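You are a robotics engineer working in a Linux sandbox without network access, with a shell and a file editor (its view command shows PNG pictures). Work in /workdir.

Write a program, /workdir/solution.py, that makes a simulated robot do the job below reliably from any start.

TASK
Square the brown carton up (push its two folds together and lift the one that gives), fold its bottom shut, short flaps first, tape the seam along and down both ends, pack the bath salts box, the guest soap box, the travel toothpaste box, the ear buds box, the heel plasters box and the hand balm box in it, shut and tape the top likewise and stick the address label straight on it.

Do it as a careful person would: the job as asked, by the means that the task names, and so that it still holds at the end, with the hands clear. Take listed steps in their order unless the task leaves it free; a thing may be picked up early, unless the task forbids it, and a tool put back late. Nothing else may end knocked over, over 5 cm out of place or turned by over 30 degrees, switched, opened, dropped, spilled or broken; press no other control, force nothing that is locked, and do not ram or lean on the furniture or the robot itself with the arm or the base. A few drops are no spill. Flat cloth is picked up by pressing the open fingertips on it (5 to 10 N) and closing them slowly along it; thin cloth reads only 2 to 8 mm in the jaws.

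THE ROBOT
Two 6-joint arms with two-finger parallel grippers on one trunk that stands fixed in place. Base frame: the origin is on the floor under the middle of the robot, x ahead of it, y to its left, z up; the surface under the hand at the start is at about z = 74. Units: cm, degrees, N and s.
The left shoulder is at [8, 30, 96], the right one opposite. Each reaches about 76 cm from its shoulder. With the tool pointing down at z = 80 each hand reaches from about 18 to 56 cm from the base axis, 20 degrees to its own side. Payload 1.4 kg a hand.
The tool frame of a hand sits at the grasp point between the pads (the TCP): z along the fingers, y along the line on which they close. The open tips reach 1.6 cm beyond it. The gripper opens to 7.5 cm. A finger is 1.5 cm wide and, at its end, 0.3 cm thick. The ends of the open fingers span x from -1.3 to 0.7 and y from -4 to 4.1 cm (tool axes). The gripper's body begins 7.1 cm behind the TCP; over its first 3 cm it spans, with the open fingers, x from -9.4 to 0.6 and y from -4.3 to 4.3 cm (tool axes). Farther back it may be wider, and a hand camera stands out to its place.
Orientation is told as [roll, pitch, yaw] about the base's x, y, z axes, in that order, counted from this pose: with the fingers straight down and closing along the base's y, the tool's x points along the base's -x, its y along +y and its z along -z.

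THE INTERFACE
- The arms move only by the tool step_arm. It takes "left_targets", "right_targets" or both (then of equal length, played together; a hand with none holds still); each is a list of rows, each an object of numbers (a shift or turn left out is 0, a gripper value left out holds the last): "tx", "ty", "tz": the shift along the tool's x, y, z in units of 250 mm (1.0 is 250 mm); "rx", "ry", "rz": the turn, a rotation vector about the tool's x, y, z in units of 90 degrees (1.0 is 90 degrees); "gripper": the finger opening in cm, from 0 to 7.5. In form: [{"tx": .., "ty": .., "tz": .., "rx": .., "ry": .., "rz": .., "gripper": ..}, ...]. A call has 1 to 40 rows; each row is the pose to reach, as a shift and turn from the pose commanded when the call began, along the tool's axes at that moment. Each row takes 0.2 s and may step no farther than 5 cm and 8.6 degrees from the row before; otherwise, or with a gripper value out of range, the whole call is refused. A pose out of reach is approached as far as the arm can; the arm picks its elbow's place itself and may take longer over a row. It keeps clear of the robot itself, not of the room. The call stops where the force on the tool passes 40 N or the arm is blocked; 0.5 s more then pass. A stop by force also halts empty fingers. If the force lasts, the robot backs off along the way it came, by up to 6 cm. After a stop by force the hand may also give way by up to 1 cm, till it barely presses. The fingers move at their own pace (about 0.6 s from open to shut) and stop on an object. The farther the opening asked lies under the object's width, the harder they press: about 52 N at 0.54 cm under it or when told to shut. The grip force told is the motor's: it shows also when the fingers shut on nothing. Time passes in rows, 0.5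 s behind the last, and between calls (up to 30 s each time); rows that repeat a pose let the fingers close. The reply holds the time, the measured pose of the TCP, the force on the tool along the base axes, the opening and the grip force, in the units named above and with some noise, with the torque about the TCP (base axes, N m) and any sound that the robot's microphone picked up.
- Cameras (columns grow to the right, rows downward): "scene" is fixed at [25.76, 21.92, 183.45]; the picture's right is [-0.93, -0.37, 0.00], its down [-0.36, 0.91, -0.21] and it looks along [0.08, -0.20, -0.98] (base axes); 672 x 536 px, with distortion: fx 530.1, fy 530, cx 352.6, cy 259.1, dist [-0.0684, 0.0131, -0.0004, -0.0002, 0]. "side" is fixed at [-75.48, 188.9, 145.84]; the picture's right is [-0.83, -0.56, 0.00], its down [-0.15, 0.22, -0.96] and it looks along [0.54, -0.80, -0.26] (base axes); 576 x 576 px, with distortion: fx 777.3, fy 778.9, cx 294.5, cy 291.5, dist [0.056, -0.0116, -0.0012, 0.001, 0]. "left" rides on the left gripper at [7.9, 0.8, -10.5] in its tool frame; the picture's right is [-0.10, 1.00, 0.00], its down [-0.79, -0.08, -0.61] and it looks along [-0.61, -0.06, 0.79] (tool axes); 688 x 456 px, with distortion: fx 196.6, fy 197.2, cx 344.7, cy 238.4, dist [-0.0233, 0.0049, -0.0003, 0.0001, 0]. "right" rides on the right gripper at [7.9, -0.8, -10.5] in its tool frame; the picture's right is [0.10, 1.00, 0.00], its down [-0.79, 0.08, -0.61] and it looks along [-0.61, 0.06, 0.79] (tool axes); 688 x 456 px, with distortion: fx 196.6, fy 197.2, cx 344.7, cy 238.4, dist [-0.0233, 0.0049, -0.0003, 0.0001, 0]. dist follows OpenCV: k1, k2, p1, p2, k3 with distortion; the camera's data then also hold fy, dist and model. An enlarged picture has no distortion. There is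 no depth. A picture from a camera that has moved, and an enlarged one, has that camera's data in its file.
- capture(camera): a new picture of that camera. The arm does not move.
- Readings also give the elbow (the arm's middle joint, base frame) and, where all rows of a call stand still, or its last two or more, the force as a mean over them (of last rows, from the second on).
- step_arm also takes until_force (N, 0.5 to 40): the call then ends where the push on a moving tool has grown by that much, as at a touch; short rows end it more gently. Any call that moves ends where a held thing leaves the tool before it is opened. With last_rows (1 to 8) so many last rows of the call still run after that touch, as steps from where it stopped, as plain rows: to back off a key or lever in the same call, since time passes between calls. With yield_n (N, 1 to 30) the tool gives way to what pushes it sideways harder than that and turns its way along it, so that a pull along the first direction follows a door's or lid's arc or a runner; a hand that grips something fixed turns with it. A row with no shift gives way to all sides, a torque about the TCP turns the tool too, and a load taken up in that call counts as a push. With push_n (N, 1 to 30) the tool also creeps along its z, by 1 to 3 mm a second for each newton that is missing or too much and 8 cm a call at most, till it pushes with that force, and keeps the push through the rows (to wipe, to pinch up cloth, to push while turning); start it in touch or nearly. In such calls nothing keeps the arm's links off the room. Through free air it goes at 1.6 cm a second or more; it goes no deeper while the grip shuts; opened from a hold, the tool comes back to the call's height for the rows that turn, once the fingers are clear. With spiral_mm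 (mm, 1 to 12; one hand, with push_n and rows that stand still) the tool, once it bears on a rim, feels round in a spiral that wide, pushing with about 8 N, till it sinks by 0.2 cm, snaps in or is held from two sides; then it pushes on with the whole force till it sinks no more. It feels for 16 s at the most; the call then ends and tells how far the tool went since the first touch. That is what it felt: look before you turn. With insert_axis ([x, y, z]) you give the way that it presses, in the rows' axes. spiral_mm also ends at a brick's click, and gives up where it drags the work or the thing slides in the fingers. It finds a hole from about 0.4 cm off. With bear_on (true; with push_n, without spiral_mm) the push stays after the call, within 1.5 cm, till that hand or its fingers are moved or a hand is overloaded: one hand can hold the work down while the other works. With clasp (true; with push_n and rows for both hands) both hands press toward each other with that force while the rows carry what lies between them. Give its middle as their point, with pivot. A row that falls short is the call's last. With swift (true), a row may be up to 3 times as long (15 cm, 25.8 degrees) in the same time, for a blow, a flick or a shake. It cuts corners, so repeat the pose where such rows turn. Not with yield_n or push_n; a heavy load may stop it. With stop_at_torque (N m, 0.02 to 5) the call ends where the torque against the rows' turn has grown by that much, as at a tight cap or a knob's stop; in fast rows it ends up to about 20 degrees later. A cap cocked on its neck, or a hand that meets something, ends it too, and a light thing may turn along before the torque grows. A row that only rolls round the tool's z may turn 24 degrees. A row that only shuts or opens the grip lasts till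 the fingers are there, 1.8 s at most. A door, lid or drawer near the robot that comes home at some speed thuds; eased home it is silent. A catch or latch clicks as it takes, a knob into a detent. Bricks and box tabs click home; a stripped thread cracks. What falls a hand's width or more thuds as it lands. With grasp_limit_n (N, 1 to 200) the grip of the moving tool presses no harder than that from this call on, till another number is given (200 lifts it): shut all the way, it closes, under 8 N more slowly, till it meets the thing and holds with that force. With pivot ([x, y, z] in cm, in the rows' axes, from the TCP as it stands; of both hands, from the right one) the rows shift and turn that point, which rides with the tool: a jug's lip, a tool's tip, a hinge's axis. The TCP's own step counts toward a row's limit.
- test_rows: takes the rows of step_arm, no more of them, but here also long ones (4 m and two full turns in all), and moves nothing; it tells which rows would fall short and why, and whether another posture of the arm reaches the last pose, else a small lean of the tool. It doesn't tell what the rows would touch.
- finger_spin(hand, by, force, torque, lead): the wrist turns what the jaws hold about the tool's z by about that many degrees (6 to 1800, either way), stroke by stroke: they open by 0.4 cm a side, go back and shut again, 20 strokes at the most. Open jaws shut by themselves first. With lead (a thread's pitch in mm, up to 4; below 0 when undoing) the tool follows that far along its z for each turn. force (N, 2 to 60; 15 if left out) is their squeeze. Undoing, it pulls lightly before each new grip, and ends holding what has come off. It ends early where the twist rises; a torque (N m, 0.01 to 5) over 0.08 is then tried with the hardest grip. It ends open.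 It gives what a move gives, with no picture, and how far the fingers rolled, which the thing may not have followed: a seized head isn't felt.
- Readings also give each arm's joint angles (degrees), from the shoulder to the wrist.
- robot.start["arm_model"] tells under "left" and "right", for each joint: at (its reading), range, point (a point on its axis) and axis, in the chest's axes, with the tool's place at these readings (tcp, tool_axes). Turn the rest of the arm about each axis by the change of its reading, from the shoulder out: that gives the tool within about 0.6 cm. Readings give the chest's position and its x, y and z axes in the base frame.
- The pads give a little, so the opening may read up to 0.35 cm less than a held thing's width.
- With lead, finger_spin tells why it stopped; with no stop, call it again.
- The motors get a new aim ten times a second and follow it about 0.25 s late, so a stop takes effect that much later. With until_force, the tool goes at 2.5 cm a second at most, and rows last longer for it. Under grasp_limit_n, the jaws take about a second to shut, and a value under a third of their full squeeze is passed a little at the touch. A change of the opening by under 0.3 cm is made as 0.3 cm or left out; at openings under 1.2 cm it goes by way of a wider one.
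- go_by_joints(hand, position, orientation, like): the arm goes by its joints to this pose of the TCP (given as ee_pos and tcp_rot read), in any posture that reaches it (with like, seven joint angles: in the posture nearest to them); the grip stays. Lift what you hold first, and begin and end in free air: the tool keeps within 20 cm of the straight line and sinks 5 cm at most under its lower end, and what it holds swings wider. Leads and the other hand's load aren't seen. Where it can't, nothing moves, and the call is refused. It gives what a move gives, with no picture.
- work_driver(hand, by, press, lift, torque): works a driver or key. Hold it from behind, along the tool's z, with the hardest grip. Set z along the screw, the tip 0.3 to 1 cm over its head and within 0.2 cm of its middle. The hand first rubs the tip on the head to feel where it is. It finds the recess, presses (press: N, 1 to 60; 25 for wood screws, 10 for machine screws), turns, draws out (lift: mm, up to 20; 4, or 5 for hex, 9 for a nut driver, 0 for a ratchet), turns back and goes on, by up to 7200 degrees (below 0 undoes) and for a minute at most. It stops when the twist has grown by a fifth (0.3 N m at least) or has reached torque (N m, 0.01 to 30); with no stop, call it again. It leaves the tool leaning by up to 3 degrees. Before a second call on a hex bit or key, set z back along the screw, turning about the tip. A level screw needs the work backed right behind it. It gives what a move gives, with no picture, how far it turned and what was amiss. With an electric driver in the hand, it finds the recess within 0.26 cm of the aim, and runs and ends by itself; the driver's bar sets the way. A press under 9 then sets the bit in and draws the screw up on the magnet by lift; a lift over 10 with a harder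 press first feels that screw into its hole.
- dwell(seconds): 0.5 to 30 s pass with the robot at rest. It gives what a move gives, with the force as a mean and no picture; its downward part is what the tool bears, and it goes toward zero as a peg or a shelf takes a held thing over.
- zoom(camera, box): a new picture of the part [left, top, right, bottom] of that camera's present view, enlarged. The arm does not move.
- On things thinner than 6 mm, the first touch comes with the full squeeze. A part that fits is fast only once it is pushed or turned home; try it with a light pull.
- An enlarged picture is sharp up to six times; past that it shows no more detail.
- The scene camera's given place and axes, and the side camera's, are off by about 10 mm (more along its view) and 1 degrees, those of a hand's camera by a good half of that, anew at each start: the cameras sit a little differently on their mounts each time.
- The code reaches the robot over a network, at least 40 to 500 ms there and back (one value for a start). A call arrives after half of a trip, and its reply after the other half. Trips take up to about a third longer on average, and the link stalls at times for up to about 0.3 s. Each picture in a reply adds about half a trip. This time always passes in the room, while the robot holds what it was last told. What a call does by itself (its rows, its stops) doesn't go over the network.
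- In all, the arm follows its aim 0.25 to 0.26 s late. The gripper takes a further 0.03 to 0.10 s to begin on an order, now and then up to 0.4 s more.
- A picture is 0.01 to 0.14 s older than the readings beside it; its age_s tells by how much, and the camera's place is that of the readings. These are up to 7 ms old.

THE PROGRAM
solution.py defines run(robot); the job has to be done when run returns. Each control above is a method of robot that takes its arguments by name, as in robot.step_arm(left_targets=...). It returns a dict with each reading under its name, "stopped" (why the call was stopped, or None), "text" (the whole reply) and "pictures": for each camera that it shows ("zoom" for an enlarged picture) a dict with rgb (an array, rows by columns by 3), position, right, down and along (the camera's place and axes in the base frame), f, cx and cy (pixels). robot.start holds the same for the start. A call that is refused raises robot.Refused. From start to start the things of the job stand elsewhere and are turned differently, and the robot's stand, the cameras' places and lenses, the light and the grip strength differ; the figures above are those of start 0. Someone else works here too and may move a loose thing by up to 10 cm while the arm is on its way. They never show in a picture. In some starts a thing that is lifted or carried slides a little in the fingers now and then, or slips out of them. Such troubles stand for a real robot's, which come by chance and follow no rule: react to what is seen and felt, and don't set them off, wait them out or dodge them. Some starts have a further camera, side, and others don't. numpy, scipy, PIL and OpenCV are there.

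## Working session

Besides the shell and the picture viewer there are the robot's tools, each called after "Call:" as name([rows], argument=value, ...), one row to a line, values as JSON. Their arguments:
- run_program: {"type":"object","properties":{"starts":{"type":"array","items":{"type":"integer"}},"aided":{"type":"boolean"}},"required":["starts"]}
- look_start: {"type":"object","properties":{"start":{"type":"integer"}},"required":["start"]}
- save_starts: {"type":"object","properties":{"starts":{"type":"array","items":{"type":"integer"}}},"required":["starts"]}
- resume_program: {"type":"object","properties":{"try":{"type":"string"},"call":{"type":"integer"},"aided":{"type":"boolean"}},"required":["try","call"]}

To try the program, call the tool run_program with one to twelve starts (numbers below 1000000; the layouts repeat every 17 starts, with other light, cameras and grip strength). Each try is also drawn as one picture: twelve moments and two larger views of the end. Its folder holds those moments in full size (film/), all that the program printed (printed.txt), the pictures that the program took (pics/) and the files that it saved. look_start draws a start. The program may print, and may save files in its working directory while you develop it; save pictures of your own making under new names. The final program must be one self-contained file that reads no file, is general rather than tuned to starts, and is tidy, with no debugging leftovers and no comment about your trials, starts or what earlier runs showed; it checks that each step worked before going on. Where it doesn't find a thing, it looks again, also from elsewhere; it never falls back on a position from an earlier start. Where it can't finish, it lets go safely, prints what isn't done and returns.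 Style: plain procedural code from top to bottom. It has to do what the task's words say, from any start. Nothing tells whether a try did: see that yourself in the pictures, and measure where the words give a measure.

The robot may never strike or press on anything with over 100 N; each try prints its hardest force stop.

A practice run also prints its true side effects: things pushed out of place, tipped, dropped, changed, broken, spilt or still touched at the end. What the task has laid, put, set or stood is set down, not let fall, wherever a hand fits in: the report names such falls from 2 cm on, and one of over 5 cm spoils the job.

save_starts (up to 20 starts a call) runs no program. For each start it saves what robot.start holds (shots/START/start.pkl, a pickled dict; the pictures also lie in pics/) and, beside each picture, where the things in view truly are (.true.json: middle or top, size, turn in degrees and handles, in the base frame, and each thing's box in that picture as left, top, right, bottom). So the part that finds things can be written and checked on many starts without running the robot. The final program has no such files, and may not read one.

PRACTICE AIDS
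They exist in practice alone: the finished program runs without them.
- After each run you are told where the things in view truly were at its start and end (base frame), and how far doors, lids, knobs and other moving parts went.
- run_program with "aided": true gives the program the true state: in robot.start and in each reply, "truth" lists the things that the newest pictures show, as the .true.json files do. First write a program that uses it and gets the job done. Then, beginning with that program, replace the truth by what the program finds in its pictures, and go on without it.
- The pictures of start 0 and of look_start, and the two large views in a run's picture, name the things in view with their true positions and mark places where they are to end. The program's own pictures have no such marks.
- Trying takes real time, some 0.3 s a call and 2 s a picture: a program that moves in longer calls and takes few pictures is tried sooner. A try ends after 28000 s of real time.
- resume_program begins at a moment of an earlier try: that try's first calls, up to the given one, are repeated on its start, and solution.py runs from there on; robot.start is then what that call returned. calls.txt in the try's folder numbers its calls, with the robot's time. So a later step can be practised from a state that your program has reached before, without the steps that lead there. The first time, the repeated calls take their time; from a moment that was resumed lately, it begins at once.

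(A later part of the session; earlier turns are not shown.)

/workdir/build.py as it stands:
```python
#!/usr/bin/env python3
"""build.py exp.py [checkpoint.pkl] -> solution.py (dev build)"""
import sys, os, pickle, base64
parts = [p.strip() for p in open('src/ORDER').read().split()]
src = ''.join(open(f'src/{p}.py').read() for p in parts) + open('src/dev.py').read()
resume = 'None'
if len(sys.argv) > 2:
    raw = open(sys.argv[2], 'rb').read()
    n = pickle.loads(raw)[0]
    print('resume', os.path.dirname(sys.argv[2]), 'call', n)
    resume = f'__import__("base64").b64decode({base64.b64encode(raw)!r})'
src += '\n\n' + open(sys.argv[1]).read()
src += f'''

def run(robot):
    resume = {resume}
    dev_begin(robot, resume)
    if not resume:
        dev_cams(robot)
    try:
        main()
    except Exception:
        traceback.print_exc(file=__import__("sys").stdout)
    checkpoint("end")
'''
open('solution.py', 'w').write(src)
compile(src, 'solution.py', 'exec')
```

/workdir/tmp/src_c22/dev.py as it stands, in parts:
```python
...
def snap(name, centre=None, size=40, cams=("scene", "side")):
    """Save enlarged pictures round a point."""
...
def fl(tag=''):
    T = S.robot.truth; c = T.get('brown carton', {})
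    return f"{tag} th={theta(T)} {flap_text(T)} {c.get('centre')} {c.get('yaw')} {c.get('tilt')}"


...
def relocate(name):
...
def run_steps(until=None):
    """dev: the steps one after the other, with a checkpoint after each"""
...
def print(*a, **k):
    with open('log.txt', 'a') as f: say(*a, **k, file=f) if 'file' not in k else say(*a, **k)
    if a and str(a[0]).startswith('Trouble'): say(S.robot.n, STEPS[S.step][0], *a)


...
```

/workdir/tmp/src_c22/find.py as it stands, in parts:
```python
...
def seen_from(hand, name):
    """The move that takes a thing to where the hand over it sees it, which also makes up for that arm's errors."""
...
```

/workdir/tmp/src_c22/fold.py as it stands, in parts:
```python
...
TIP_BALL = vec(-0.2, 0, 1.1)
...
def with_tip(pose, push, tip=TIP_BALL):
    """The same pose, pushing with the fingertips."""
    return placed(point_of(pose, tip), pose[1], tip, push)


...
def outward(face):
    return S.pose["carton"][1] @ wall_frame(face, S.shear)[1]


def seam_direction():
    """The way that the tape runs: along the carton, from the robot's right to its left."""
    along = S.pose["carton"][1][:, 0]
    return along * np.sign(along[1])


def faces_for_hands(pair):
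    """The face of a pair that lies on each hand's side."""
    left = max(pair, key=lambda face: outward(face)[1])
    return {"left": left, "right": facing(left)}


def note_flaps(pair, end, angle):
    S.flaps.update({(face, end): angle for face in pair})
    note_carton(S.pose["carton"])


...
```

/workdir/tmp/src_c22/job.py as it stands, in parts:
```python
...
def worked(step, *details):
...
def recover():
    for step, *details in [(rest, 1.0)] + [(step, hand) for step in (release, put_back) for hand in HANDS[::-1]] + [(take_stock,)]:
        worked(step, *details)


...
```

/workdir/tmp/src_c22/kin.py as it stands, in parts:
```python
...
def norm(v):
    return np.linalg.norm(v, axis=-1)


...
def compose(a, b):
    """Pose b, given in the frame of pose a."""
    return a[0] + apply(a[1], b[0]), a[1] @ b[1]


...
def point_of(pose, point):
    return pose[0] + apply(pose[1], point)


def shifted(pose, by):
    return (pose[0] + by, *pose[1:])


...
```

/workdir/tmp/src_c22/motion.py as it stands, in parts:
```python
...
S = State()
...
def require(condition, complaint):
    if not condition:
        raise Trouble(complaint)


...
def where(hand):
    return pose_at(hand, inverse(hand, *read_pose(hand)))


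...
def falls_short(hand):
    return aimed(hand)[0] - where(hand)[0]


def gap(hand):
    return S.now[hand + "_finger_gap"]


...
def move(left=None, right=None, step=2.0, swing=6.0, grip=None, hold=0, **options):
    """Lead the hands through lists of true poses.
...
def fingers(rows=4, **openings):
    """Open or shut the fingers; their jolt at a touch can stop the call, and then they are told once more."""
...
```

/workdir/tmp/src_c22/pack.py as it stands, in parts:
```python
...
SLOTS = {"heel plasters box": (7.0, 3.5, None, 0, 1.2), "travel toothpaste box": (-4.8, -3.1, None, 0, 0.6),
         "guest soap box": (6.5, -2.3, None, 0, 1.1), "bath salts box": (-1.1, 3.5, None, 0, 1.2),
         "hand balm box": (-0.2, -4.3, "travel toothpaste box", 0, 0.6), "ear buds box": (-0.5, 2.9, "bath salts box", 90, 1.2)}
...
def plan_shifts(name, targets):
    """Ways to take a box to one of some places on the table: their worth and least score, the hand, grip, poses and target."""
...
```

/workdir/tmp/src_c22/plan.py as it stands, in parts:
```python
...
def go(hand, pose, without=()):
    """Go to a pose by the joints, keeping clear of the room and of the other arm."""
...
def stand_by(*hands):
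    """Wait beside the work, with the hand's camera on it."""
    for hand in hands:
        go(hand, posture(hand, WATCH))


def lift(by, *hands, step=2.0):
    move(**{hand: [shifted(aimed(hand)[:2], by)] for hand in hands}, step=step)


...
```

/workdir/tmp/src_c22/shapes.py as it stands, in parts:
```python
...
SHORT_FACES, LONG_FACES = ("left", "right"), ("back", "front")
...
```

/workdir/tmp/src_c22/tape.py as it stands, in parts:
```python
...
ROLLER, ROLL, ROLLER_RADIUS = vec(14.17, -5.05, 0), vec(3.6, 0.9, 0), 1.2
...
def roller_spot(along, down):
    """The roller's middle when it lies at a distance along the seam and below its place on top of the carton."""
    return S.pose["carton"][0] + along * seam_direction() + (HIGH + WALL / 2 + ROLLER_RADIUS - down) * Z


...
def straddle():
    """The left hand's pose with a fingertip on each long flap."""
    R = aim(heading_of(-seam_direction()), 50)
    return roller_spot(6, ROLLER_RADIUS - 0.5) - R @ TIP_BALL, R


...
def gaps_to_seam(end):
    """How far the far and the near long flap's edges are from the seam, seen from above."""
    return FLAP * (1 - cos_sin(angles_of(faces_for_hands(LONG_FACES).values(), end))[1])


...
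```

```bash
cd /workdir && diff <(sed -n '/^def hold_flaps_down/,/^def end_strip/p' runs/124_start105/solution.py) <(sed -n '/^def hold_flaps_down/,/^def end_strip/p' src/tape.py); grep -n "BOX_SQUEEZE" tmp/src_c20/pack.py; for r in 100 110 115 118 120 122 123; do f=$(ls -d runs/${r}_* | head -1); echo $f $(grep -h "BOX_SQUEEZE =" $f/solution.py); done; cat final.py; cat src/dev.py | head -120
```

```text
2,3c2
<     """Press both long flaps shut with the left hand, a finger on each."""
<     faces = faces_for_hands(LONG_FACES)
---
>     """Press both long flaps shut with the left hand, a finger on each, near their free edges."""
5c4,5
<     pose, aside = straddle(), (far - near) / 2 * outward(faces["left"])
---
>     pose, across = straddle(), outward(faces_for_hands(LONG_FACES)["left"])
>     aside = (far - near) / 2 * across
8c8,12
<     move([with_tip(shifted(pose, 3.5 * Z + aside), -4 * Z), with_tip(shifted(pose, 1.5 * Z), -10 * Z), with_tip(pose, -20 * Z)], step=0.7)
---
>     move([with_tip(shifted(pose, 3.5 * Z + aside), -4 * Z), with_tip(shifted(pose, 1.5 * Z), -8 * Z)], step=0.7)
>     fingers(3, left=4.5)
>     move([with_tip(pose, -20 * Z)], step=0.7)
>     dbg(fl('held'), falls_short("left") @ across, falls_short("left")[2])
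>     require(abs(falls_short("left") @ across) < 1.8 and falls_short("left")[2] > -1.2, "the long flaps do not shut")
49,50c53
<     move([straddle(), shifted(straddle(), 3 * Z + 2 * seam_direction())], step=1.0)
<     fingers(left=0)
---
>     move([straddle(), shifted(straddle(), 7 * Z + 4 * seam_direction())], step=1.2)
51a55
>     fingers(left=0)
10:FLOOR, BOX_SQUEEZE = -4.5, 14
115:    fingers(7, **{hand: 0}, grasp_limit_n=BOX_SQUEEZE)
runs/100_start0 FLOOR, RELEASE_HEIGHT, BOX_SQUEEZE = -4.5, 1.2, 14
runs/110_start17 FLOOR, RELEASE_HEIGHT, BOX_SQUEEZE = -4.5, 1.2, 14
runs/115_start29 FLOOR, RELEASE_HEIGHT, BOX_SQUEEZE = -4.5, 1.2, 14
runs/118_start36 FLOOR, RELEASE_HEIGHT, BOX_SQUEEZE = -4.5, 1.2, 14
runs/120_start36 FLOOR, RELEASE_HEIGHT, BOX_SQUEEZE = -4.5, 1.2, 14
runs/122_start103 FLOOR, BOX_SQUEEZE = -4.5, 14
runs/123_start106 FLOOR, BOX_SQUEEZE = -4.5, 14
#!/usr/bin/env python3
"""final.py -> solution.py without the dev parts"""
import ast, re, sys
parts = open('src/ORDER').read().split()
src = ''.join(open(f'src/{p}.py').read() for p in parts)
lines = [line for line in src.splitlines(True) if not re.match(r'\s*dbg\(', line)]
for f in ast.parse(''.join(lines)).body:
    if isinstance(f, ast.FunctionDef):
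        names = [n for n in ast.walk(f) if isinstance(n, ast.Name)]
        read = {n.id for n in names if isinstance(n.ctx, ast.Load)}
        for n in sorted(names, key=lambda n: -n.col_offset):
            if isinstance(n.ctx, ast.Store) and n.id not in read and n.id != '_':
                l = lines[n.lineno - 1]
                lines[n.lineno - 1] = l[:n.col_offset] + '_' + l[n.end_col_offset:]
src = ''.join(lines)
out = sys.argv[1] if len(sys.argv) > 1 else 'solution.py'
open(out, 'w').write(src)
compile(src, out, 'exec')
print(len(src.splitlines()), 'lines', 'dbg' in src)


# ---------------------------------------------------------------- DEV harness
import pickle, os, traceback, time
from PIL import Image
np.set_printoptions(precision=2, suppress=True, linewidth=200, legacy="1.25")
cs = cos_sin


class Counter:
    def __init__(self, robot, n=0):
        self._r = robot; self.n = n; self.start = robot.start; self.Refused = robot.Refused
        self.truth = {}; self.union = {}
        self._t(robot.start)

    def _t(self, r):
        if r.get("truth"):
            self.truth = {k: t for k, t in self.truth.items() if "now" not in t}
        for t in r.get("truth") or []:
            self.truth[t["name"]] = self.union[t["name"]] = t

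    def __getattr__(self, name):
        f = getattr(self._r, name)
        def call(**k):
            try:
                r = f(**k)
            finally:
                self.n += 1
            self._t(r)
            for key in r:
                if "sound" in key or "heard" in key: print(f"  [call {self.n} {key}: {r[key]}]")
            if r.get("stopped"):
                print(f"  [call {self.n} {name}: {r['stopped'][:70]} F {r.get('left_ft_force')} {r.get('right_ft_force')}]")
            for l in r.get("text", "").split("\n"):
                if name != "test_rows" and any(w in l for w in ("short", "clear of", "reach")): print(f"  [call {self.n} text: {l[:250]}]")
            return r
        return call


def checkpoint(name):
    d = {k: v for k, v in S.__dict__.items() if k != "robot"}
    d["now"] = {k: v for k, v in S.now.items() if k not in ("pictures", "truth")}
    d.pop("debug", None)
    if "wide" in d: d["wide"] = {k: dict(p, rgb=np.zeros(p["rgb"].shape[:2] + (0,), np.uint8)) for k, p in S.wide.items()}
    pickle.dump((S.robot.n, d), open(f"ck_{name}.pkl", "wb"))
    print(f"== checkpoint {name} at call {S.robot.n} t={S.now['clock']}")


def dev_begin(robot, resume=None):
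    if resume:
        n, d = pickle.loads(resume)
        S.__dict__.update(d)
        S.robot = Counter(robot, n)
        for k in ('carried', 'pose', 'blocks', 'flaps', 'held', 'grip'): S.__dict__.setdefault(k, {})
        S.sounds = []; S.__dict__.setdefault('unsure', set()); S.__dict__.setdefault('packed', set()); S.__dict__.setdefault('awkward', set())
        S.__dict__.setdefault('lead', {h: np.zeros(6) for h in HANDS})
        S.load = {h: l for h, l in S.__dict__.get('load', {}).items() if l[0]}
    else:
        begin(Counter(robot)); S.flaps = {}


def show(tag="", hands=HANDS):
    for h in hands:
        p, R = where(h); a = aimed(h)
        print(f"{S.robot.n} {tag} {h[0]} tip={(p + R @ TIP).round(1)} lag={(a[0] - p).round(1)} F={force(h).round(0)} gap={gap(h)}".replace("  ", " "))


def project_dev(pic, P):
    A = np.array([pic["right"], pic["down"], pic["along"]])
    c = (np.atleast_2d(P) - pic["position"]) @ A.T
    x = c[:, :2] / c[:, 2:]
    if "dist" in pic:
        r2 = (x ** 2).sum(1, keepdims=True)
        x = x * (1 + pic["dist"][0] * r2 + pic["dist"][1] * r2 ** 2)
    return x * pic["f"] + [pic["cx"], pic["cy"]]


def snap(name, centre=None, size=40, cams=("scene", "side")):
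    """Save enlarged pictures round a point."""
    ims = []
    for cam in cams:
        if cam in ("left", "right"):
            ims.append(S.robot.capture(camera=cam)["pictures"][cam]["rgb"]); continue
        if cam not in S.cams:
            continue
        c = S.cams[cam]
        u = project_dev(c, centre)[0]
        w = size / np.linalg.norm(np.array(centre) - c["position"]) * c["f"] / 2
        H, W = c["shape"]
        u = np.clip(u, [w, w * 0.8], [W - w, H - w * 0.8])
        box = [int(max(0, u[0] - w)), int(max(0, u[1] - w * 0.8)), int(min(W, u[0] + w)), int(min(H, u[1] + w * 0.8))]
        ims.append(S.robot.zoom(camera=cam, box=box)["pictures"]["zoom"]["rgb"])
    ims = [cv2.resize(i, (int(i.shape[1] * 480 / i.shape[0]), 480), interpolation=cv2.INTER_AREA) for i in ims]
    Image.fromarray(np.hstack(ims)).save(f"s_{name}.png")


def dev_cams(robot):
    S.cams = {k: dict({a: b for a, b in p.items() if a != "rgb"}, shape=p["rgb"].shape[:2]) for k, p in robot.start["pictures"].items() if k in ("scene", "side")}


def close_up(name, hand, point, size):
    """Enlarged hand camera picture round a point."""
    c = S.robot.capture(camera=hand)["pictures"][hand]
    u = project_dev(c, point)[0]
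    w = size / np.linalg.norm(np.array(point) - c["position"]) * c["f"] / 2
    H, W = c["rgb"].shape[:2]
    box = [int(max(0, u[0] - w)), int(max(0, u[1] - w * 0.75)), int(min(W, u[0] + w)), int(min(H, u[1] + w * 0.75))]
    try:
        z = S.robot.zoom(camera=hand, box=box)["pictures"]["zoom"]
    except Exception as e:
        print("zoom failed", box, e); z = c
    Image.fromarray(z["rgb"]).save(f"s_{name}.png")
    return z


def theta(T):
    for k, t in T.items():
        if k.endswith("left wall") or k.endswith("right wall"): return t["now"]
        if k.endswith("back wall"): return round(180 - t["now"], 1)
```

View /workdir/runs/129_start214/film.png

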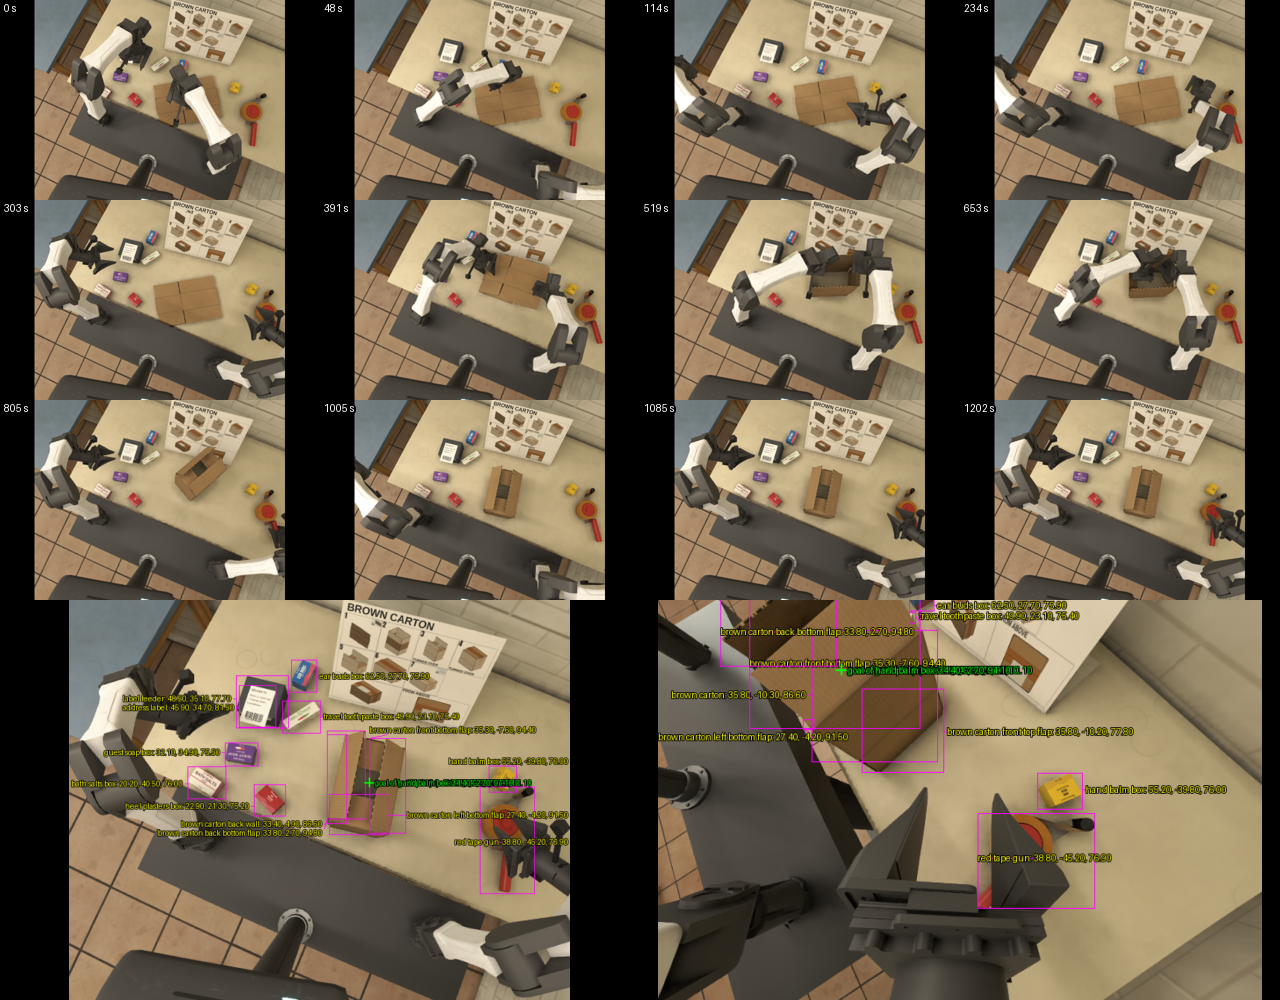

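```bash
cd /workdir && sed -n '120,320p' src/dev.py | grep -nE "^def " ; sed -n '/^def run_steps/,/^def [a-z_]*(/p' src/dev.py | head -50; cat exp/all.py; cat src/fold.py
```

```text
3:def desc(hand, P):
8:def peek(name, hand, eye, target, size):
22:def errors(T=None, only=None):
38:def make_view(camera, picture):
45:def force(hand):
49:def dbg(*a):
57:def flap_text(T):
61:def fl(tag=''):
66:def carton_truth(T):
82:def carton_error(true, pose=None, shear=None, flaps=None):
91:def state_copy():
97:def dump(name, **more):
104:def track(*flaps, **k):
124:def relocate(name):
133:def look_in_hand(hand, *a):
142:def gt(tag=''):
151:def contents(only=None):
159:def trouble_text(e):
163:def keep(name, views):
167:def record(tag, name):
171:def run_steps(until=None):
190:def print(*a, **k):
195:def inspect_ends(tag=''):
def run_steps(until=None):
    """dev: the steps one after the other, with a checkpoint after each"""
    if 'step' not in S.__dict__:
        begin_seeing(); S.step = 0
    while S.step < (until or len(STEPS)):
        what, step, *args = STEPS[S.step]
        t = time.process_time()
        if not attempt(step, *args):
            say('GAVE UP', what); return
        if S.step == 0: print(errors()); REC.clear()
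        S.step += 1
        print(f'DONE {what} cpu {time.process_time() - t:.0f}', end=' '); checkpoint(f'{S.step:02d}')
    snap('9999', S.pose['carton'][0], 34, ('scene',))
    say('ALL DONE')


say = print


def print(*a, **k):
def main():
    run_steps()


# ---------------------------------------------------------------- folding flaps

TIP_BALL = vec(-0.2, 0, 1.1)
FORK, SPREAD = 3.5, 6.5
BREAK_ANGLES = (0, 15, 30, 45, 60, 75, 90)
BREAK_REACH = (6.0, 6.0, 6.2, 6.3, 6.0, 5.6, 5.3)
INTO_PINCH, OVER_FLAP = -1.2 * Z, 3.0 * Z


def with_tip(pose, push, tip=TIP_BALL):
    """The same pose, pushing with the fingertips."""
    return placed(point_of(pose, tip), pose[1], tip, push)


def facing(face):
    pair = SHORT_FACES if face in SHORT_FACES else LONG_FACES
    return pair[face == pair[0]]


def outward(face):
    return S.pose["carton"][1] @ wall_frame(face, S.shear)[1]


def seam_direction():
    """The way that the tape runs: along the carton, from the robot's right to its left."""
    along = S.pose["carton"][1][:, 0]
    return along * np.sign(along[1])


def faces_for_hands(pair):
    """The face of a pair that lies on each hand's side."""
    left = max(pair, key=lambda face: outward(face)[1])
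    return {"left": left, "right": facing(left)}


def note_flaps(pair, end, angle):
    S.flaps.update({(face, end): angle for face in pair})
    note_carton(S.pose["carton"])


def flap_spot(face, end, angle, reach=None):
    """Where the middle of the fingertips lies when they touch a flap's outer face, and that face's normal."""
    pose = compose(S.pose["carton"], flap_frame(face, end, angle, S.shear))
    reach = np.interp(angle, BREAK_ANGLES, BREAK_REACH) if reach is None else reach
    return point_of(pose, vec(0, reach, 0.6 + WALL / 2)), pose[1][:, 2]


def folded_with(face, end):
    """A flap and those that it comes to lie on."""
    return [(face, end)] + [(short, end) for short in SHORT_FACES if face in LONG_FACES]


def flap_blocks(face, end, angle):
    return blocks_at(S.pose["carton"], [flap_block(face, end, angle, S.shear)])


def touches(hand, spot, normal, touched, blocks, rival, R=ORIENTATIONS, opening=0.0):
    """All poses with the fingertips at a spot on some blocks' face, and their margins."""
    R = R[R[:, :, 2] @ normal < -0.25]
    poses = spot - R @ TIP_BALL, R
    return poses, np.minimum(margin(hand, poses, hand_balls(opening, 1.0), blocks, rival),
                             3 * clearance(moved(hand_balls(opening, -1.0), poses), touched))


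def best_touch(hand, spot, normal, rival, shifts=()):
    """The pose that presses most squarely on a spot of the carton and leaves room, also for these shifts, and its margin."""
    poses, margins = touches(hand, spot, normal, room(), room(*CARTON_PARTS), rival)
    margins = np.minimum.reduce([margins] + [slack(hand, shifted(poses, by)) / 6 for by in (4 * normal, *shifts)])
    k = np.argmax(np.minimum(margins, 2.0) - poses[1][:, :, 2] @ normal)
    return pick(poses, k), margins[k]


def ghost(spot, out):
    """Balls about where a hand will be that reaches for a spot from outside and above."""
    return np.array([(*(spot + d * unit(out + 1.5 * Z)), d / 3) for d in (1, 4, 8, 12)])


def push_flap(hand, face, end, path, tip, holding):
    """Fold a flap as hard as it takes, while the other hand backs the light carton."""
    helper, out = other(hand), outward(face)
    push, held = 4.0 if face in SHORT_FACES else 6.0, where(helper)[0]
    for pose, angle in zip(path[1:], BREAK_ANGLES[1:]):
        normal = flap_spot(face, end, angle)[1]
        for _ in range(4):
            move(**{hand: [with_tip(pose, -push * normal, tip)], helper: [with_tip(holding, push * (normal @ out) * out)]}, step=1.0)
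            slid = (where(helper)[0] - held) @ out
            lag = (point_of(where(hand), tip) - point_of(pose, tip) - slid * out) @ normal + 0.08 * push
            push = np.clip(push + 1.8 * (lag - 0.4), 2.0, 18.0)
            if lag < 1.0:
                break


def fork_tip(flip):
    return vec(-0.2, flip * (FORK / 2 + 0.15), 1.3)


def fork_options(hand, face, end, angle, flip, rival, leans):
    """Poses in which the open fingers straddle a flap at this angle and the outer one's pad bears on it, and their margins."""
    slant, lean = grid(range(-60, 61, 6), leans)
    c, s = cos_sin(slant)
    R = S.pose["carton"][1] @ flap_frame(face, end, lean)[1] @ tool(vec(s, -c, 0), flip * Z)
    spot, normal = flap_spot(face, end, angle)
    poses = spot - 0.3 * normal - R @ fork_tip(flip), R
    margins = margin(hand, poses, hand_balls(FORK), room(*folded_with(face, end)), rival)
    return poses, margins if angle else np.minimum(margins, slack(hand, shifted(poses, OVER_FLAP)) / 6 + 0.5)


def plan_fork(hand, face, end, rival, first=(0,), later=range(-40, 1, 8)):
    """The pinch of a flap, the poses that fold it with the outer finger, and their least margin."""
    plans = [smoothest(hand, [fork_options(hand, face, end, angle, flip, rival, later if angle else first) for angle in BREAK_ANGLES])
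             for flip in (1, -1)]
    path, least = max(plans, key=lambda plan: plan[1])
    return shifted(path[0], (FORK / 2 - 0.15 - WALL / 2) * outward(face) + INTO_PINCH), path, least


def fork_flap(hand, face, end, path, holding):
    """Let go of a pinched flap and fold it."""
    fingers(**{hand: FORK})
    move(**{hand: path[:1]}, step=1.0)
    push_flap(hand, face, end, path, fork_tip(np.sign(path[0][1][:, 1] @ outward(face))), holding)


def plan_short_breaks(end):
    """The right hand's pinch of its short flap, each hand's poses that fold its flap, and the least margin."""
    faces = faces_for_hands(SHORT_FACES)
    rival = ghost(flap_spot(faces["right"], end, 0)[0], np.zeros(3))
    pinch, paths, margins = {}, {}, {}
    for hand in ("left", "right", "left"):
        pinch[hand], paths[hand], margins[hand] = plan_fork(hand, faces[hand], end, rival)
        rival = body_balls(hand, pinch[hand], hand_balls(0))
    return pinch["right"], paths, min(margins.values())


def break_short_flaps(end):
    """Fold the short flaps for the first time: the left one while the right one is pinched, which keeps the
    carton square, and the right one while the left hand backs the end wall."""
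    faces = faces_for_hands(SHORT_FACES)
    pinch, paths, least = plan_short_breaks(end)
    dbg("break short", least.round(1), *[desc(h, paths[h][k]) for h in HANDS for k in (0, -1)])
    stop, out = flap_spot(faces["left"], end, 0, -0.9)
    fingers(left=FORK, right=5)
    go("left", shifted(paths["left"][0], OVER_FLAP + out))
    go("right", shifted(pinch, OVER_FLAP - INTO_PINCH))
    stayed("carton")
    move([shifted(paths["left"][0], out)], [pinch], step=1.0)
    fingers(5, right=0)
    pinched("right")
    fork_flap("left", faces["left"], end, paths["left"], pinch)
    dbg(fl('left'))
    move(paths["left"][:2:-1] + [shifted(paths["left"][3], 3 * Z)], [pinch], step=1.5)
    note_flaps([faces["left"]], end, 45.0)
    backing, also = best_touch("left", stop, out, np.vstack([body_balls("right", pose, hand_balls(FORK)) for pose in paths["right"]]))
    dbg("backing", also, desc("left", backing))
    fingers(left=0)
    go("left", shifted(backing, 2.5 * out))
    move([backing], step=0.8)
    fork_flap("right", faces["right"], end, paths["right"], backing)
    dbg(fl('right'))
    move([backing, shifted(backing, 2.5 * out)], paths["right"][:2:-1] + [shifted(paths["right"][3], 3 * Z)], step=1.5)
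    note_flaps([faces["right"]], end, 45.0)


OVERBEND = (20, 55, 90, 120, 148)


def plan_overbend(end):
    """For each hand the poses that press its short flap deep into the carton, and the least margin."""
    faces = faces_for_hands(SHORT_FACES)
    blocks = room(*[(face, end) for face in SHORT_FACES])
    rivals = [ghost(flap_spot(faces["right"], end, angle)[0], outward(faces["right"])) for angle in OVERBEND]
    paths, margins = {}, {}
    for hand in 2 * HANDS:
        face = faces[hand]
        paths[hand], margins[hand] = smoothest(hand, [
            touches(hand, *flap_spot(face, end, angle, 5.0 + (angle < 60)), flap_blocks(face, end, max(angle, 40)), blocks, rival)
            for angle, rival in zip(OVERBEND, rivals)])
        rivals = [body_balls(hand, pose, hand_balls(0, 1.0)) for pose in paths[hand]]
    return paths, min(margins.values())


def overbend_short_flaps(end):
    """Press both short flaps in so far and so long that they spring back to about level."""
    faces = faces_for_hands(SHORT_FACES)
    paths, least = plan_overbend(end)
    dbg("overbend", least.round(1), *[desc(h, paths[h][k]) for h in HANDS for k in (0, -1)])
    fingers(left=0, right=0)
    for hand in HANDS:
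        go(hand, paths[hand][0])
    move(**{hand: [with_tip(pose, -min(3, angle / 30) * flap_spot(faces[hand], end, angle)[1])
                   for pose, angle in zip(paths[hand], OVERBEND)] for hand in HANDS}, step=1.0)
    rest(20)
    dbg(fl("held"))
    move(**{hand: paths[hand][::-1] for hand in HANDS}, step=1.5)
    note_flaps(SHORT_FACES, end, 90.0)


def side_touches(spot, normal, touched, blocks, rival):
    """The right hand touches a long side with both fingers, side by side, so that the carton cannot swivel."""
    R = aim(heading_of(seam_direction()) - 90, np.arange(30, 80, 5), np.zeros(10))
    return touches("right", spot, normal, touched, blocks, rival, R, SPREAD)


def plan_long_breaks(end):
    """The left hand's pinch and poses for the far flap, the right one's for the near flap and wall, and the least margin."""
    faces = faces_for_hands(LONG_FACES)
    far, near = faces["left"], faces["right"]
    stop, out = flap_spot(near, end, 0, -0.8)
    pinch, far_path, least = plan_fork("left", far, end, ghost(stop, 3 * out))
    rival = body_balls("left", pinch, hand_balls(0))
    _, near_path, also = plan_fork("right", near, end, rival, (-16, -24, -32), (-16, -24, -32))
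    blocks = room("walls", *folded_with(near, end))
    backing, third = smoothest("right", [side_touches(stop + d * out, out, room(), blocks, rival) for d in (2.5, 0)])
    return pinch, far_path, near_path, backing, min(least, also, third)


def break_long_flaps(end):
    """Fold each long flap down and hold it till its crease gives; they spring back about half way."""
    faces = faces_for_hands(LONG_FACES)
    pinch, far_path, near_path, backing, least = plan_long_breaks(end)
    dbg("break long", least.round(1), desc("left", pinch), desc("left", far_path[-1]), desc("right", near_path[0]), desc("right", near_path[-1]), desc("right", backing[1]))
    fingers(left=5, right=FORK)
    go("left", shifted(pinch, OVER_FLAP - INTO_PINCH))
    go("right", shifted(near_path[0], OVER_FLAP + outward(faces["right"])))
    stayed("carton")
    move([pinch], [shifted(near_path[0], outward(faces["right"]))], step=1.0)
    fingers(5, left=0)
    pinched("left")
    fork_flap("right", faces["right"], end, near_path, pinch)
    move([pinch], [with_tip(near_path[-1], -8 * Z)])
    rest(15)
    move(right=near_path[:0:-1], step=1.5)
    dbg(fl("back"))
    note_flaps([faces["right"]], end, 53.0)
    fingers(right=SPREAD)
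    go("right", backing[0])
    move(right=backing[1:], step=0.8)
    fork_flap("left", faces["left"], end, far_path[:5], backing[1])
    move([far_path[3], far_path[2], shifted(far_path[2], 4 * Z)], backing[::-1], step=1.5)
    note_flaps([faces["left"]], end, 37.0)


def pinches(depth, alongs=(0.0,)):
    """Ways to pinch a flap, in its own frame: anywhere along it, slanted within its plane and either way round."""
    along, slant, flip = grid(alongs, range(-60, 61, 6), (1, -1))
    c, s = cos_sin(slant)
    return vec(along, FLAP - depth, 0), tool(vec(s, -c, 0), vec(0, 0, flip))


def carry_by_short_flaps(end, target):
    """Pinch both short flaps, set the carton down at a pose and pull it square."""
    faces = faces_for_hands(SHORT_FACES)
    start, grips, paths = S.pose["carton"], pinches(1.3), {}

    def flap_at(hand, t):
        return compose(between(start, target, t), flap_frame(faces[hand], end, 0, S.shear + t * (91 - S.shear)))

    for hand in HANDS:
        own = [one for name, blocks in carton_parts(S.flaps).items() if name != (faces[hand], end) for one in blocks]
        first, last = (compose(flap_at(hand, t), grips) for t in (0, 1))
        margins = np.minimum.reduce([margin(hand, first, hand_balls(5), room((faces[hand], end))),
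                                     margin(hand, last, hand_balls(3), room(*CARTON_PARTS) + blocks_at(target, own)),
                                     slack(hand, shifted(first, OVER_FLAP - INTO_PINCH)) / 6])
        k = np.argmax(np.minimum(margins, 2.5) - abs(grips[1][:, 0, 2]))
        paths[hand] = [shifted(compose(flap_at(hand, t), pick(grips, k)), 0.5 * Z * (0 < t < 1)) for t in np.linspace(0, 1, 7)]
        dbg('carry', hand, margins[k])
    fingers(left=5, right=5)
    for hand in HANDS:
        go(hand, shifted(paths[hand][0], OVER_FLAP - INTO_PINCH))
    stayed("carton")
    move(**{hand: paths[hand][:1] for hand in HANDS}, step=1.0)
    fingers(5, left=0, right=0)
    pinched(*HANDS)
    move(**paths, step=1.0, hold=2)
    fingers(left=4, right=4)
    lift(OVER_FLAP - INTO_PINCH, *HANDS)
    note_carton(target, 90.0)


def angles_of(pair, end):
    return np.array([S.flaps.get((face, end), 0.0) for face in pair])


def look_at_flaps(pair, end):
    stand_by(*HANDS)
    track(*[(face, end) for face in pair])
    return angles_of(pair, end)


def fold_short_flaps(end):
    if angles_of(SHORT_FACES, end).min() < 25:
        break_short_flaps(end)
        look_at_flaps(SHORT_FACES, end)
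    for _ in range(2):
        overbend_short_flaps(end)
        if look_at_flaps(SHORT_FACES, end).min() > 72:
            break
    require(angles_of(SHORT_FACES, end).min() > 55, "the short flaps do not stay down")
```

```bash
cd /workdir && sed -n '/^def let_go/,/^def [a-z_]*(/p;/^def take_up/,/^def [a-z_]*(/p;/^def empty_hand/,/^def [a-z_]*(/p' src/*.py | head -50; sed -n '/^def fl(/,/^def carton_truth/p;/^def gt(/,/^def contents/p;/^def dbg/,/^def flap_text/p' src/dev.py; grep -h "^[0-9]* held" runs/124_*/log.txt | cut -c1-110 | head -30; grep -n "^FLAP\|^LONG\|LONG, WIDE\|^TIP\b\|BOX_SIZES =" -A1 src/*.py | head -20
```

```text
def take_up(hand, name, grip, balls):
    forget(name)
    S.held[hand], S.grip[hand], S.carried[hand] = name, grip, moved(balls, invert(grip))


def empty_hand(hand):
def empty_hand(hand):
    for table in (S.grip, S.carried, S.load):
        table.pop(hand, None)
    return S.held.pop(hand)


def let_go(hand, pose, opening):
def let_go(hand, pose, opening):
    """Open the fingers from the thing that they have set down at this pose."""
    note(empty_hand(hand), pose)
    fingers(**{hand: opening}, grasp_limit_n=200)


def look_in_hand(hand, sway=4.0):
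def dbg(*a):
    if not getattr(S, 'quiet', 0) and a != (None,):
        print(getattr(getattr(S, 'robot', None), 'n', ''), *[round(float(x), 1) if isinstance(x, (float, np.floating)) or isinstance(x, np.ndarray) and x.ndim == 0 else x.round(1) if isinstance(x, np.ndarray) else x for x in a])


CHEAT = set()


def flap_text(T):
def fl(tag=''):
    T = S.robot.truth; c = T.get('brown carton', {})
    return f"{tag} th={theta(T)} {flap_text(T)} {c.get('centre')} {c.get('yaw')} {c.get('tilt')}"


def carton_truth(T):
def gt(tag=''):
    """roller place in seam coordinates, by the readings"""
    t = seam_direction(); o = roller_spot(0, 0); B = np.array([t, np.cross(Z, t), Z])
    G = compose(where('right'), invert(S.grip['right']))
    beta = np.degrees(np.arctan2(-G[1][:, 0] @ t, -G[1][2, 0]))
    c = S.robot.truth.get('brown carton', {})
    return f"{tag} roller {(B @ (point_of(G, ROLLER) - o)).round(1)} b={beta:.0f} C {c.get('centre')} {c.get('yaw')}"


def contents(only=None):
264 held th=87.5 lb=151 lt=1 rb=152 [36.5, -7.5, 86.6] -65.0 90
723 held th=87.4 lb=90 lt=131 rb=90 rt=144 [50.4, -11.8, 79.2] -65.0 90
304 held th=87.4 lb=148 lt=1 rb=153 [35.9, -5.8, 86.6] -66.0 90
314 held th=87.5 lb=154 lt=1 rb=149 [36.0, -6.8, 86.6] -66.0 90
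764 held th=87.4 lb=90 lt=131 rb=90 rt=144 [49.9, -11.4, 79.2] -66.0 90
266 held th=87.5 lb=152 lt=1 rb=152 [36.2, -6.9, 86.6] -66.0 90
740 held th=87.4 lb=90 lt=131 rb=90 rt=144 [49.8, -11.5, 79.2] -65.0 90
411 held th=87.4 lb=145 lt=1 rb=148 [36.5, -7.3, 86.6] -65.0 90
909 held th=87.4 lb=90 lt=146 rb=90 rt=144 [49.8, -11.5, 79.2] -66.0 90
284 held th=87.5 lb=153 lt=1 rb=149 [36.4, -6.8, 86.6] -66.0 90
733 held th=87.4 lb=90 lt=131 rb=90 rt=144 [50.1, -10.9, 79.2] -65.0 90
317 held th=87.5 lb=151 lt=1 rb=148 [36.5, -7.3, 86.6] -65.0 90
815 held th=87.4 lb=90 lt=144 rb=90 rt=144 [50.4, -11.5, 79.2] -65.0 90
332 held th=87.5 lb=153 lt=1 rb=148 [36.5, -7.0, 86.6] -66.0 90
798 held th=87.4 lb=90 lt=145 rb=90 rt=144 [50.2, -11.5, 79.2] -67.0 90
280 held th=87.5 lb=145 lt=1 rb=148 [36.4, -7.4, 86.6] -66.0 90
702 held th=87.4 lb=90 lt=137 rb=90 rt=144 [50.5, -12.4, 79.2] -68.0 90
302 held th=87.5 lb=146 lt=1 rb=150 [36.3, -6.8, 86.6] -66.0 90
783 held th=87.4 lb=90 lt=131 rb=90 rt=144 [50.2, -11.1, 79.2] -66.0 90
323 held th=87.5 lb=150 lt=1 rb=149 [36.2, -7.3, 86.6] -64.0 90
781 held th=87.4 lb=90 lt=138 rb=90 rt=144 [50.3, -12.3, 79.2] -68.0 90
319 held th=87.5 lb=148 lt=1 rb=151 [36.2, -7.4, 86.6] -65.0 90
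792 held th=87.4 lb=90 lt=131 rb=90 rt=144 [50.1, -11.4, 79.2] -65.0 90
src/find.py:14:BOX_SIZES = {"heel plasters box": (7.5, 5.0, 2.4), "travel toothpaste box": (11.5, 3.4, 2.8), "guest soap box": (8.2, 5.2, 3.0),
src/find.py-15-             "bath salts box": (8.8, 5.2, 4.0), "hand balm box": (5.6, 4.8, 4.0), "ear buds box": (7.8, 4.8, 3.8)}
--
src/see.py:138:FLAPS = tuple((face, end) for end in ENDS for face in SHORT_FACES + LONG_FACES)
src/see.py-139-
--
src/shapes.py:16:TIP = vec(-0.2, 0, 1.6)
src/shapes.py-17-
--
src/shapes.py:82:LONG, WIDE, HIGH = 11.35, 7.85, 5.05
src/shapes.py:83:FLAP = 7.55
src/shapes.py-84-SHORT_FACES, LONG_FACES = ("left", "right"), ("back", "front")
```

```bash
cd /workdir && cat > exp/q1.py <<'EOF'
def squeeze_test(name, forces):
    relocate(name)
    plans = [p for p in plan_shifts(name, [(S.pose[name], 0)]) if p[1] > 0]
    if not plans:
        print('SQ skip', name); return
    hand, grip, pose = max(plans, key=lambda plan: plan[0])[2:5]
    fingers(**{hand: 7.5})
    go(hand, shifted(pose, 4 * Z))
    pose = compose(seen_from(hand, name), pose)
    move(**{hand: [shifted(pose, 3 * Z), pose]}, step=1.0, hold=1)
    out = []
    for F in forces:
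        fingers(7, **{hand: 0}, grasp_limit_n=F)
        out.append(f"{F}:{gap(hand)}/{S.now[hand + '_grip_force']}")
    print('SQ', name, hand, *out)
    fingers(**{hand: 7.5}, grasp_limit_n=200)
    lift(4 * Z, hand)
    stand_by(hand)


def ft(tag):
    c = S.pose['carton'][0]
    snap(f'{S.robot.n:04d}', c + 5 * Z, 36, ('scene', 'left'))
    t = seam_direction(); B = np.array([t, outward(faces_for_hands(LONG_FACES)["left"]), Z])
    print(S.robot.n, 'FT', fl(tag), 'tip', (B @ (point_of(where('left'), TIP_BALL) - roller_spot(0, ROLLER_RADIUS))).round(1), 'gap', gap('left'))


def hold_flaps_down(end):
    far, near = gaps_to_seam(end)
    pose, across = straddle(), outward(faces_for_hands(LONG_FACES)["left"])
    aside = (far - near) / 2 * across
    print('gaps', far, near)
    fingers(left=7.5)
    go("left", shifted(pose, 7 * Z + aside))
    ft('above')
    move([with_tip(shifted(pose, 3.5 * Z + aside), -4 * Z)], step=0.7)
    ft('3.5')
    move([with_tip(shifted(pose, 1.5 * Z), -8 * Z)], step=0.7)
    ft('1.5')
    fingers(3, left=4.5)
    ft('narrow')
    move([with_tip(pose, -20 * Z)], step=0.7)
    ft('held')
    require(abs(falls_short("left") @ across) < 1.8 and falls_short("left")[2] > -1.2, "the long flaps do not shut")
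    note_flaps(LONG_FACES, end, 90.0)


def main():
    run_steps(1)
    y = S.pose['carton'][0]
    T = S.robot.union
    key = tuple(T['guest soap box']['centre'][:2])
    def near(p): return norm(np.array(key) - p) < 1.5
    known = any(near(p) for p in ((38.3, 29.3), (43.6, 20.6), (50.4, 34.3), (64.8, 3.6)))
    taping = any(near(p) for p in ((49.9, 40.6), (64.8, 3.6), (32.1, 34.9)))
    print('known', known, 'taping', taping)
    for name in (('heel plasters box', 'ear buds box') if known else () if taping else SLOTS):
        worked(squeeze_test, name, (19,) if known else (14, 18, 22, 26, 30, 36, 44)) or recover()
    global BOX_SQUEEZE
    BOX_SQUEEZE = 14
    if taping or not known:
        run_steps(8)
        worked(tape_seam, 'bottom')
        snap('9998', S.pose['carton'][0], 34, ('scene',))
EOF
python3 build.py exp/q1.py && grep -n "centre" shots/0/*.true.json 2>/dev/null | head -2 | cut -c1-200
```

```text
(no output)
```

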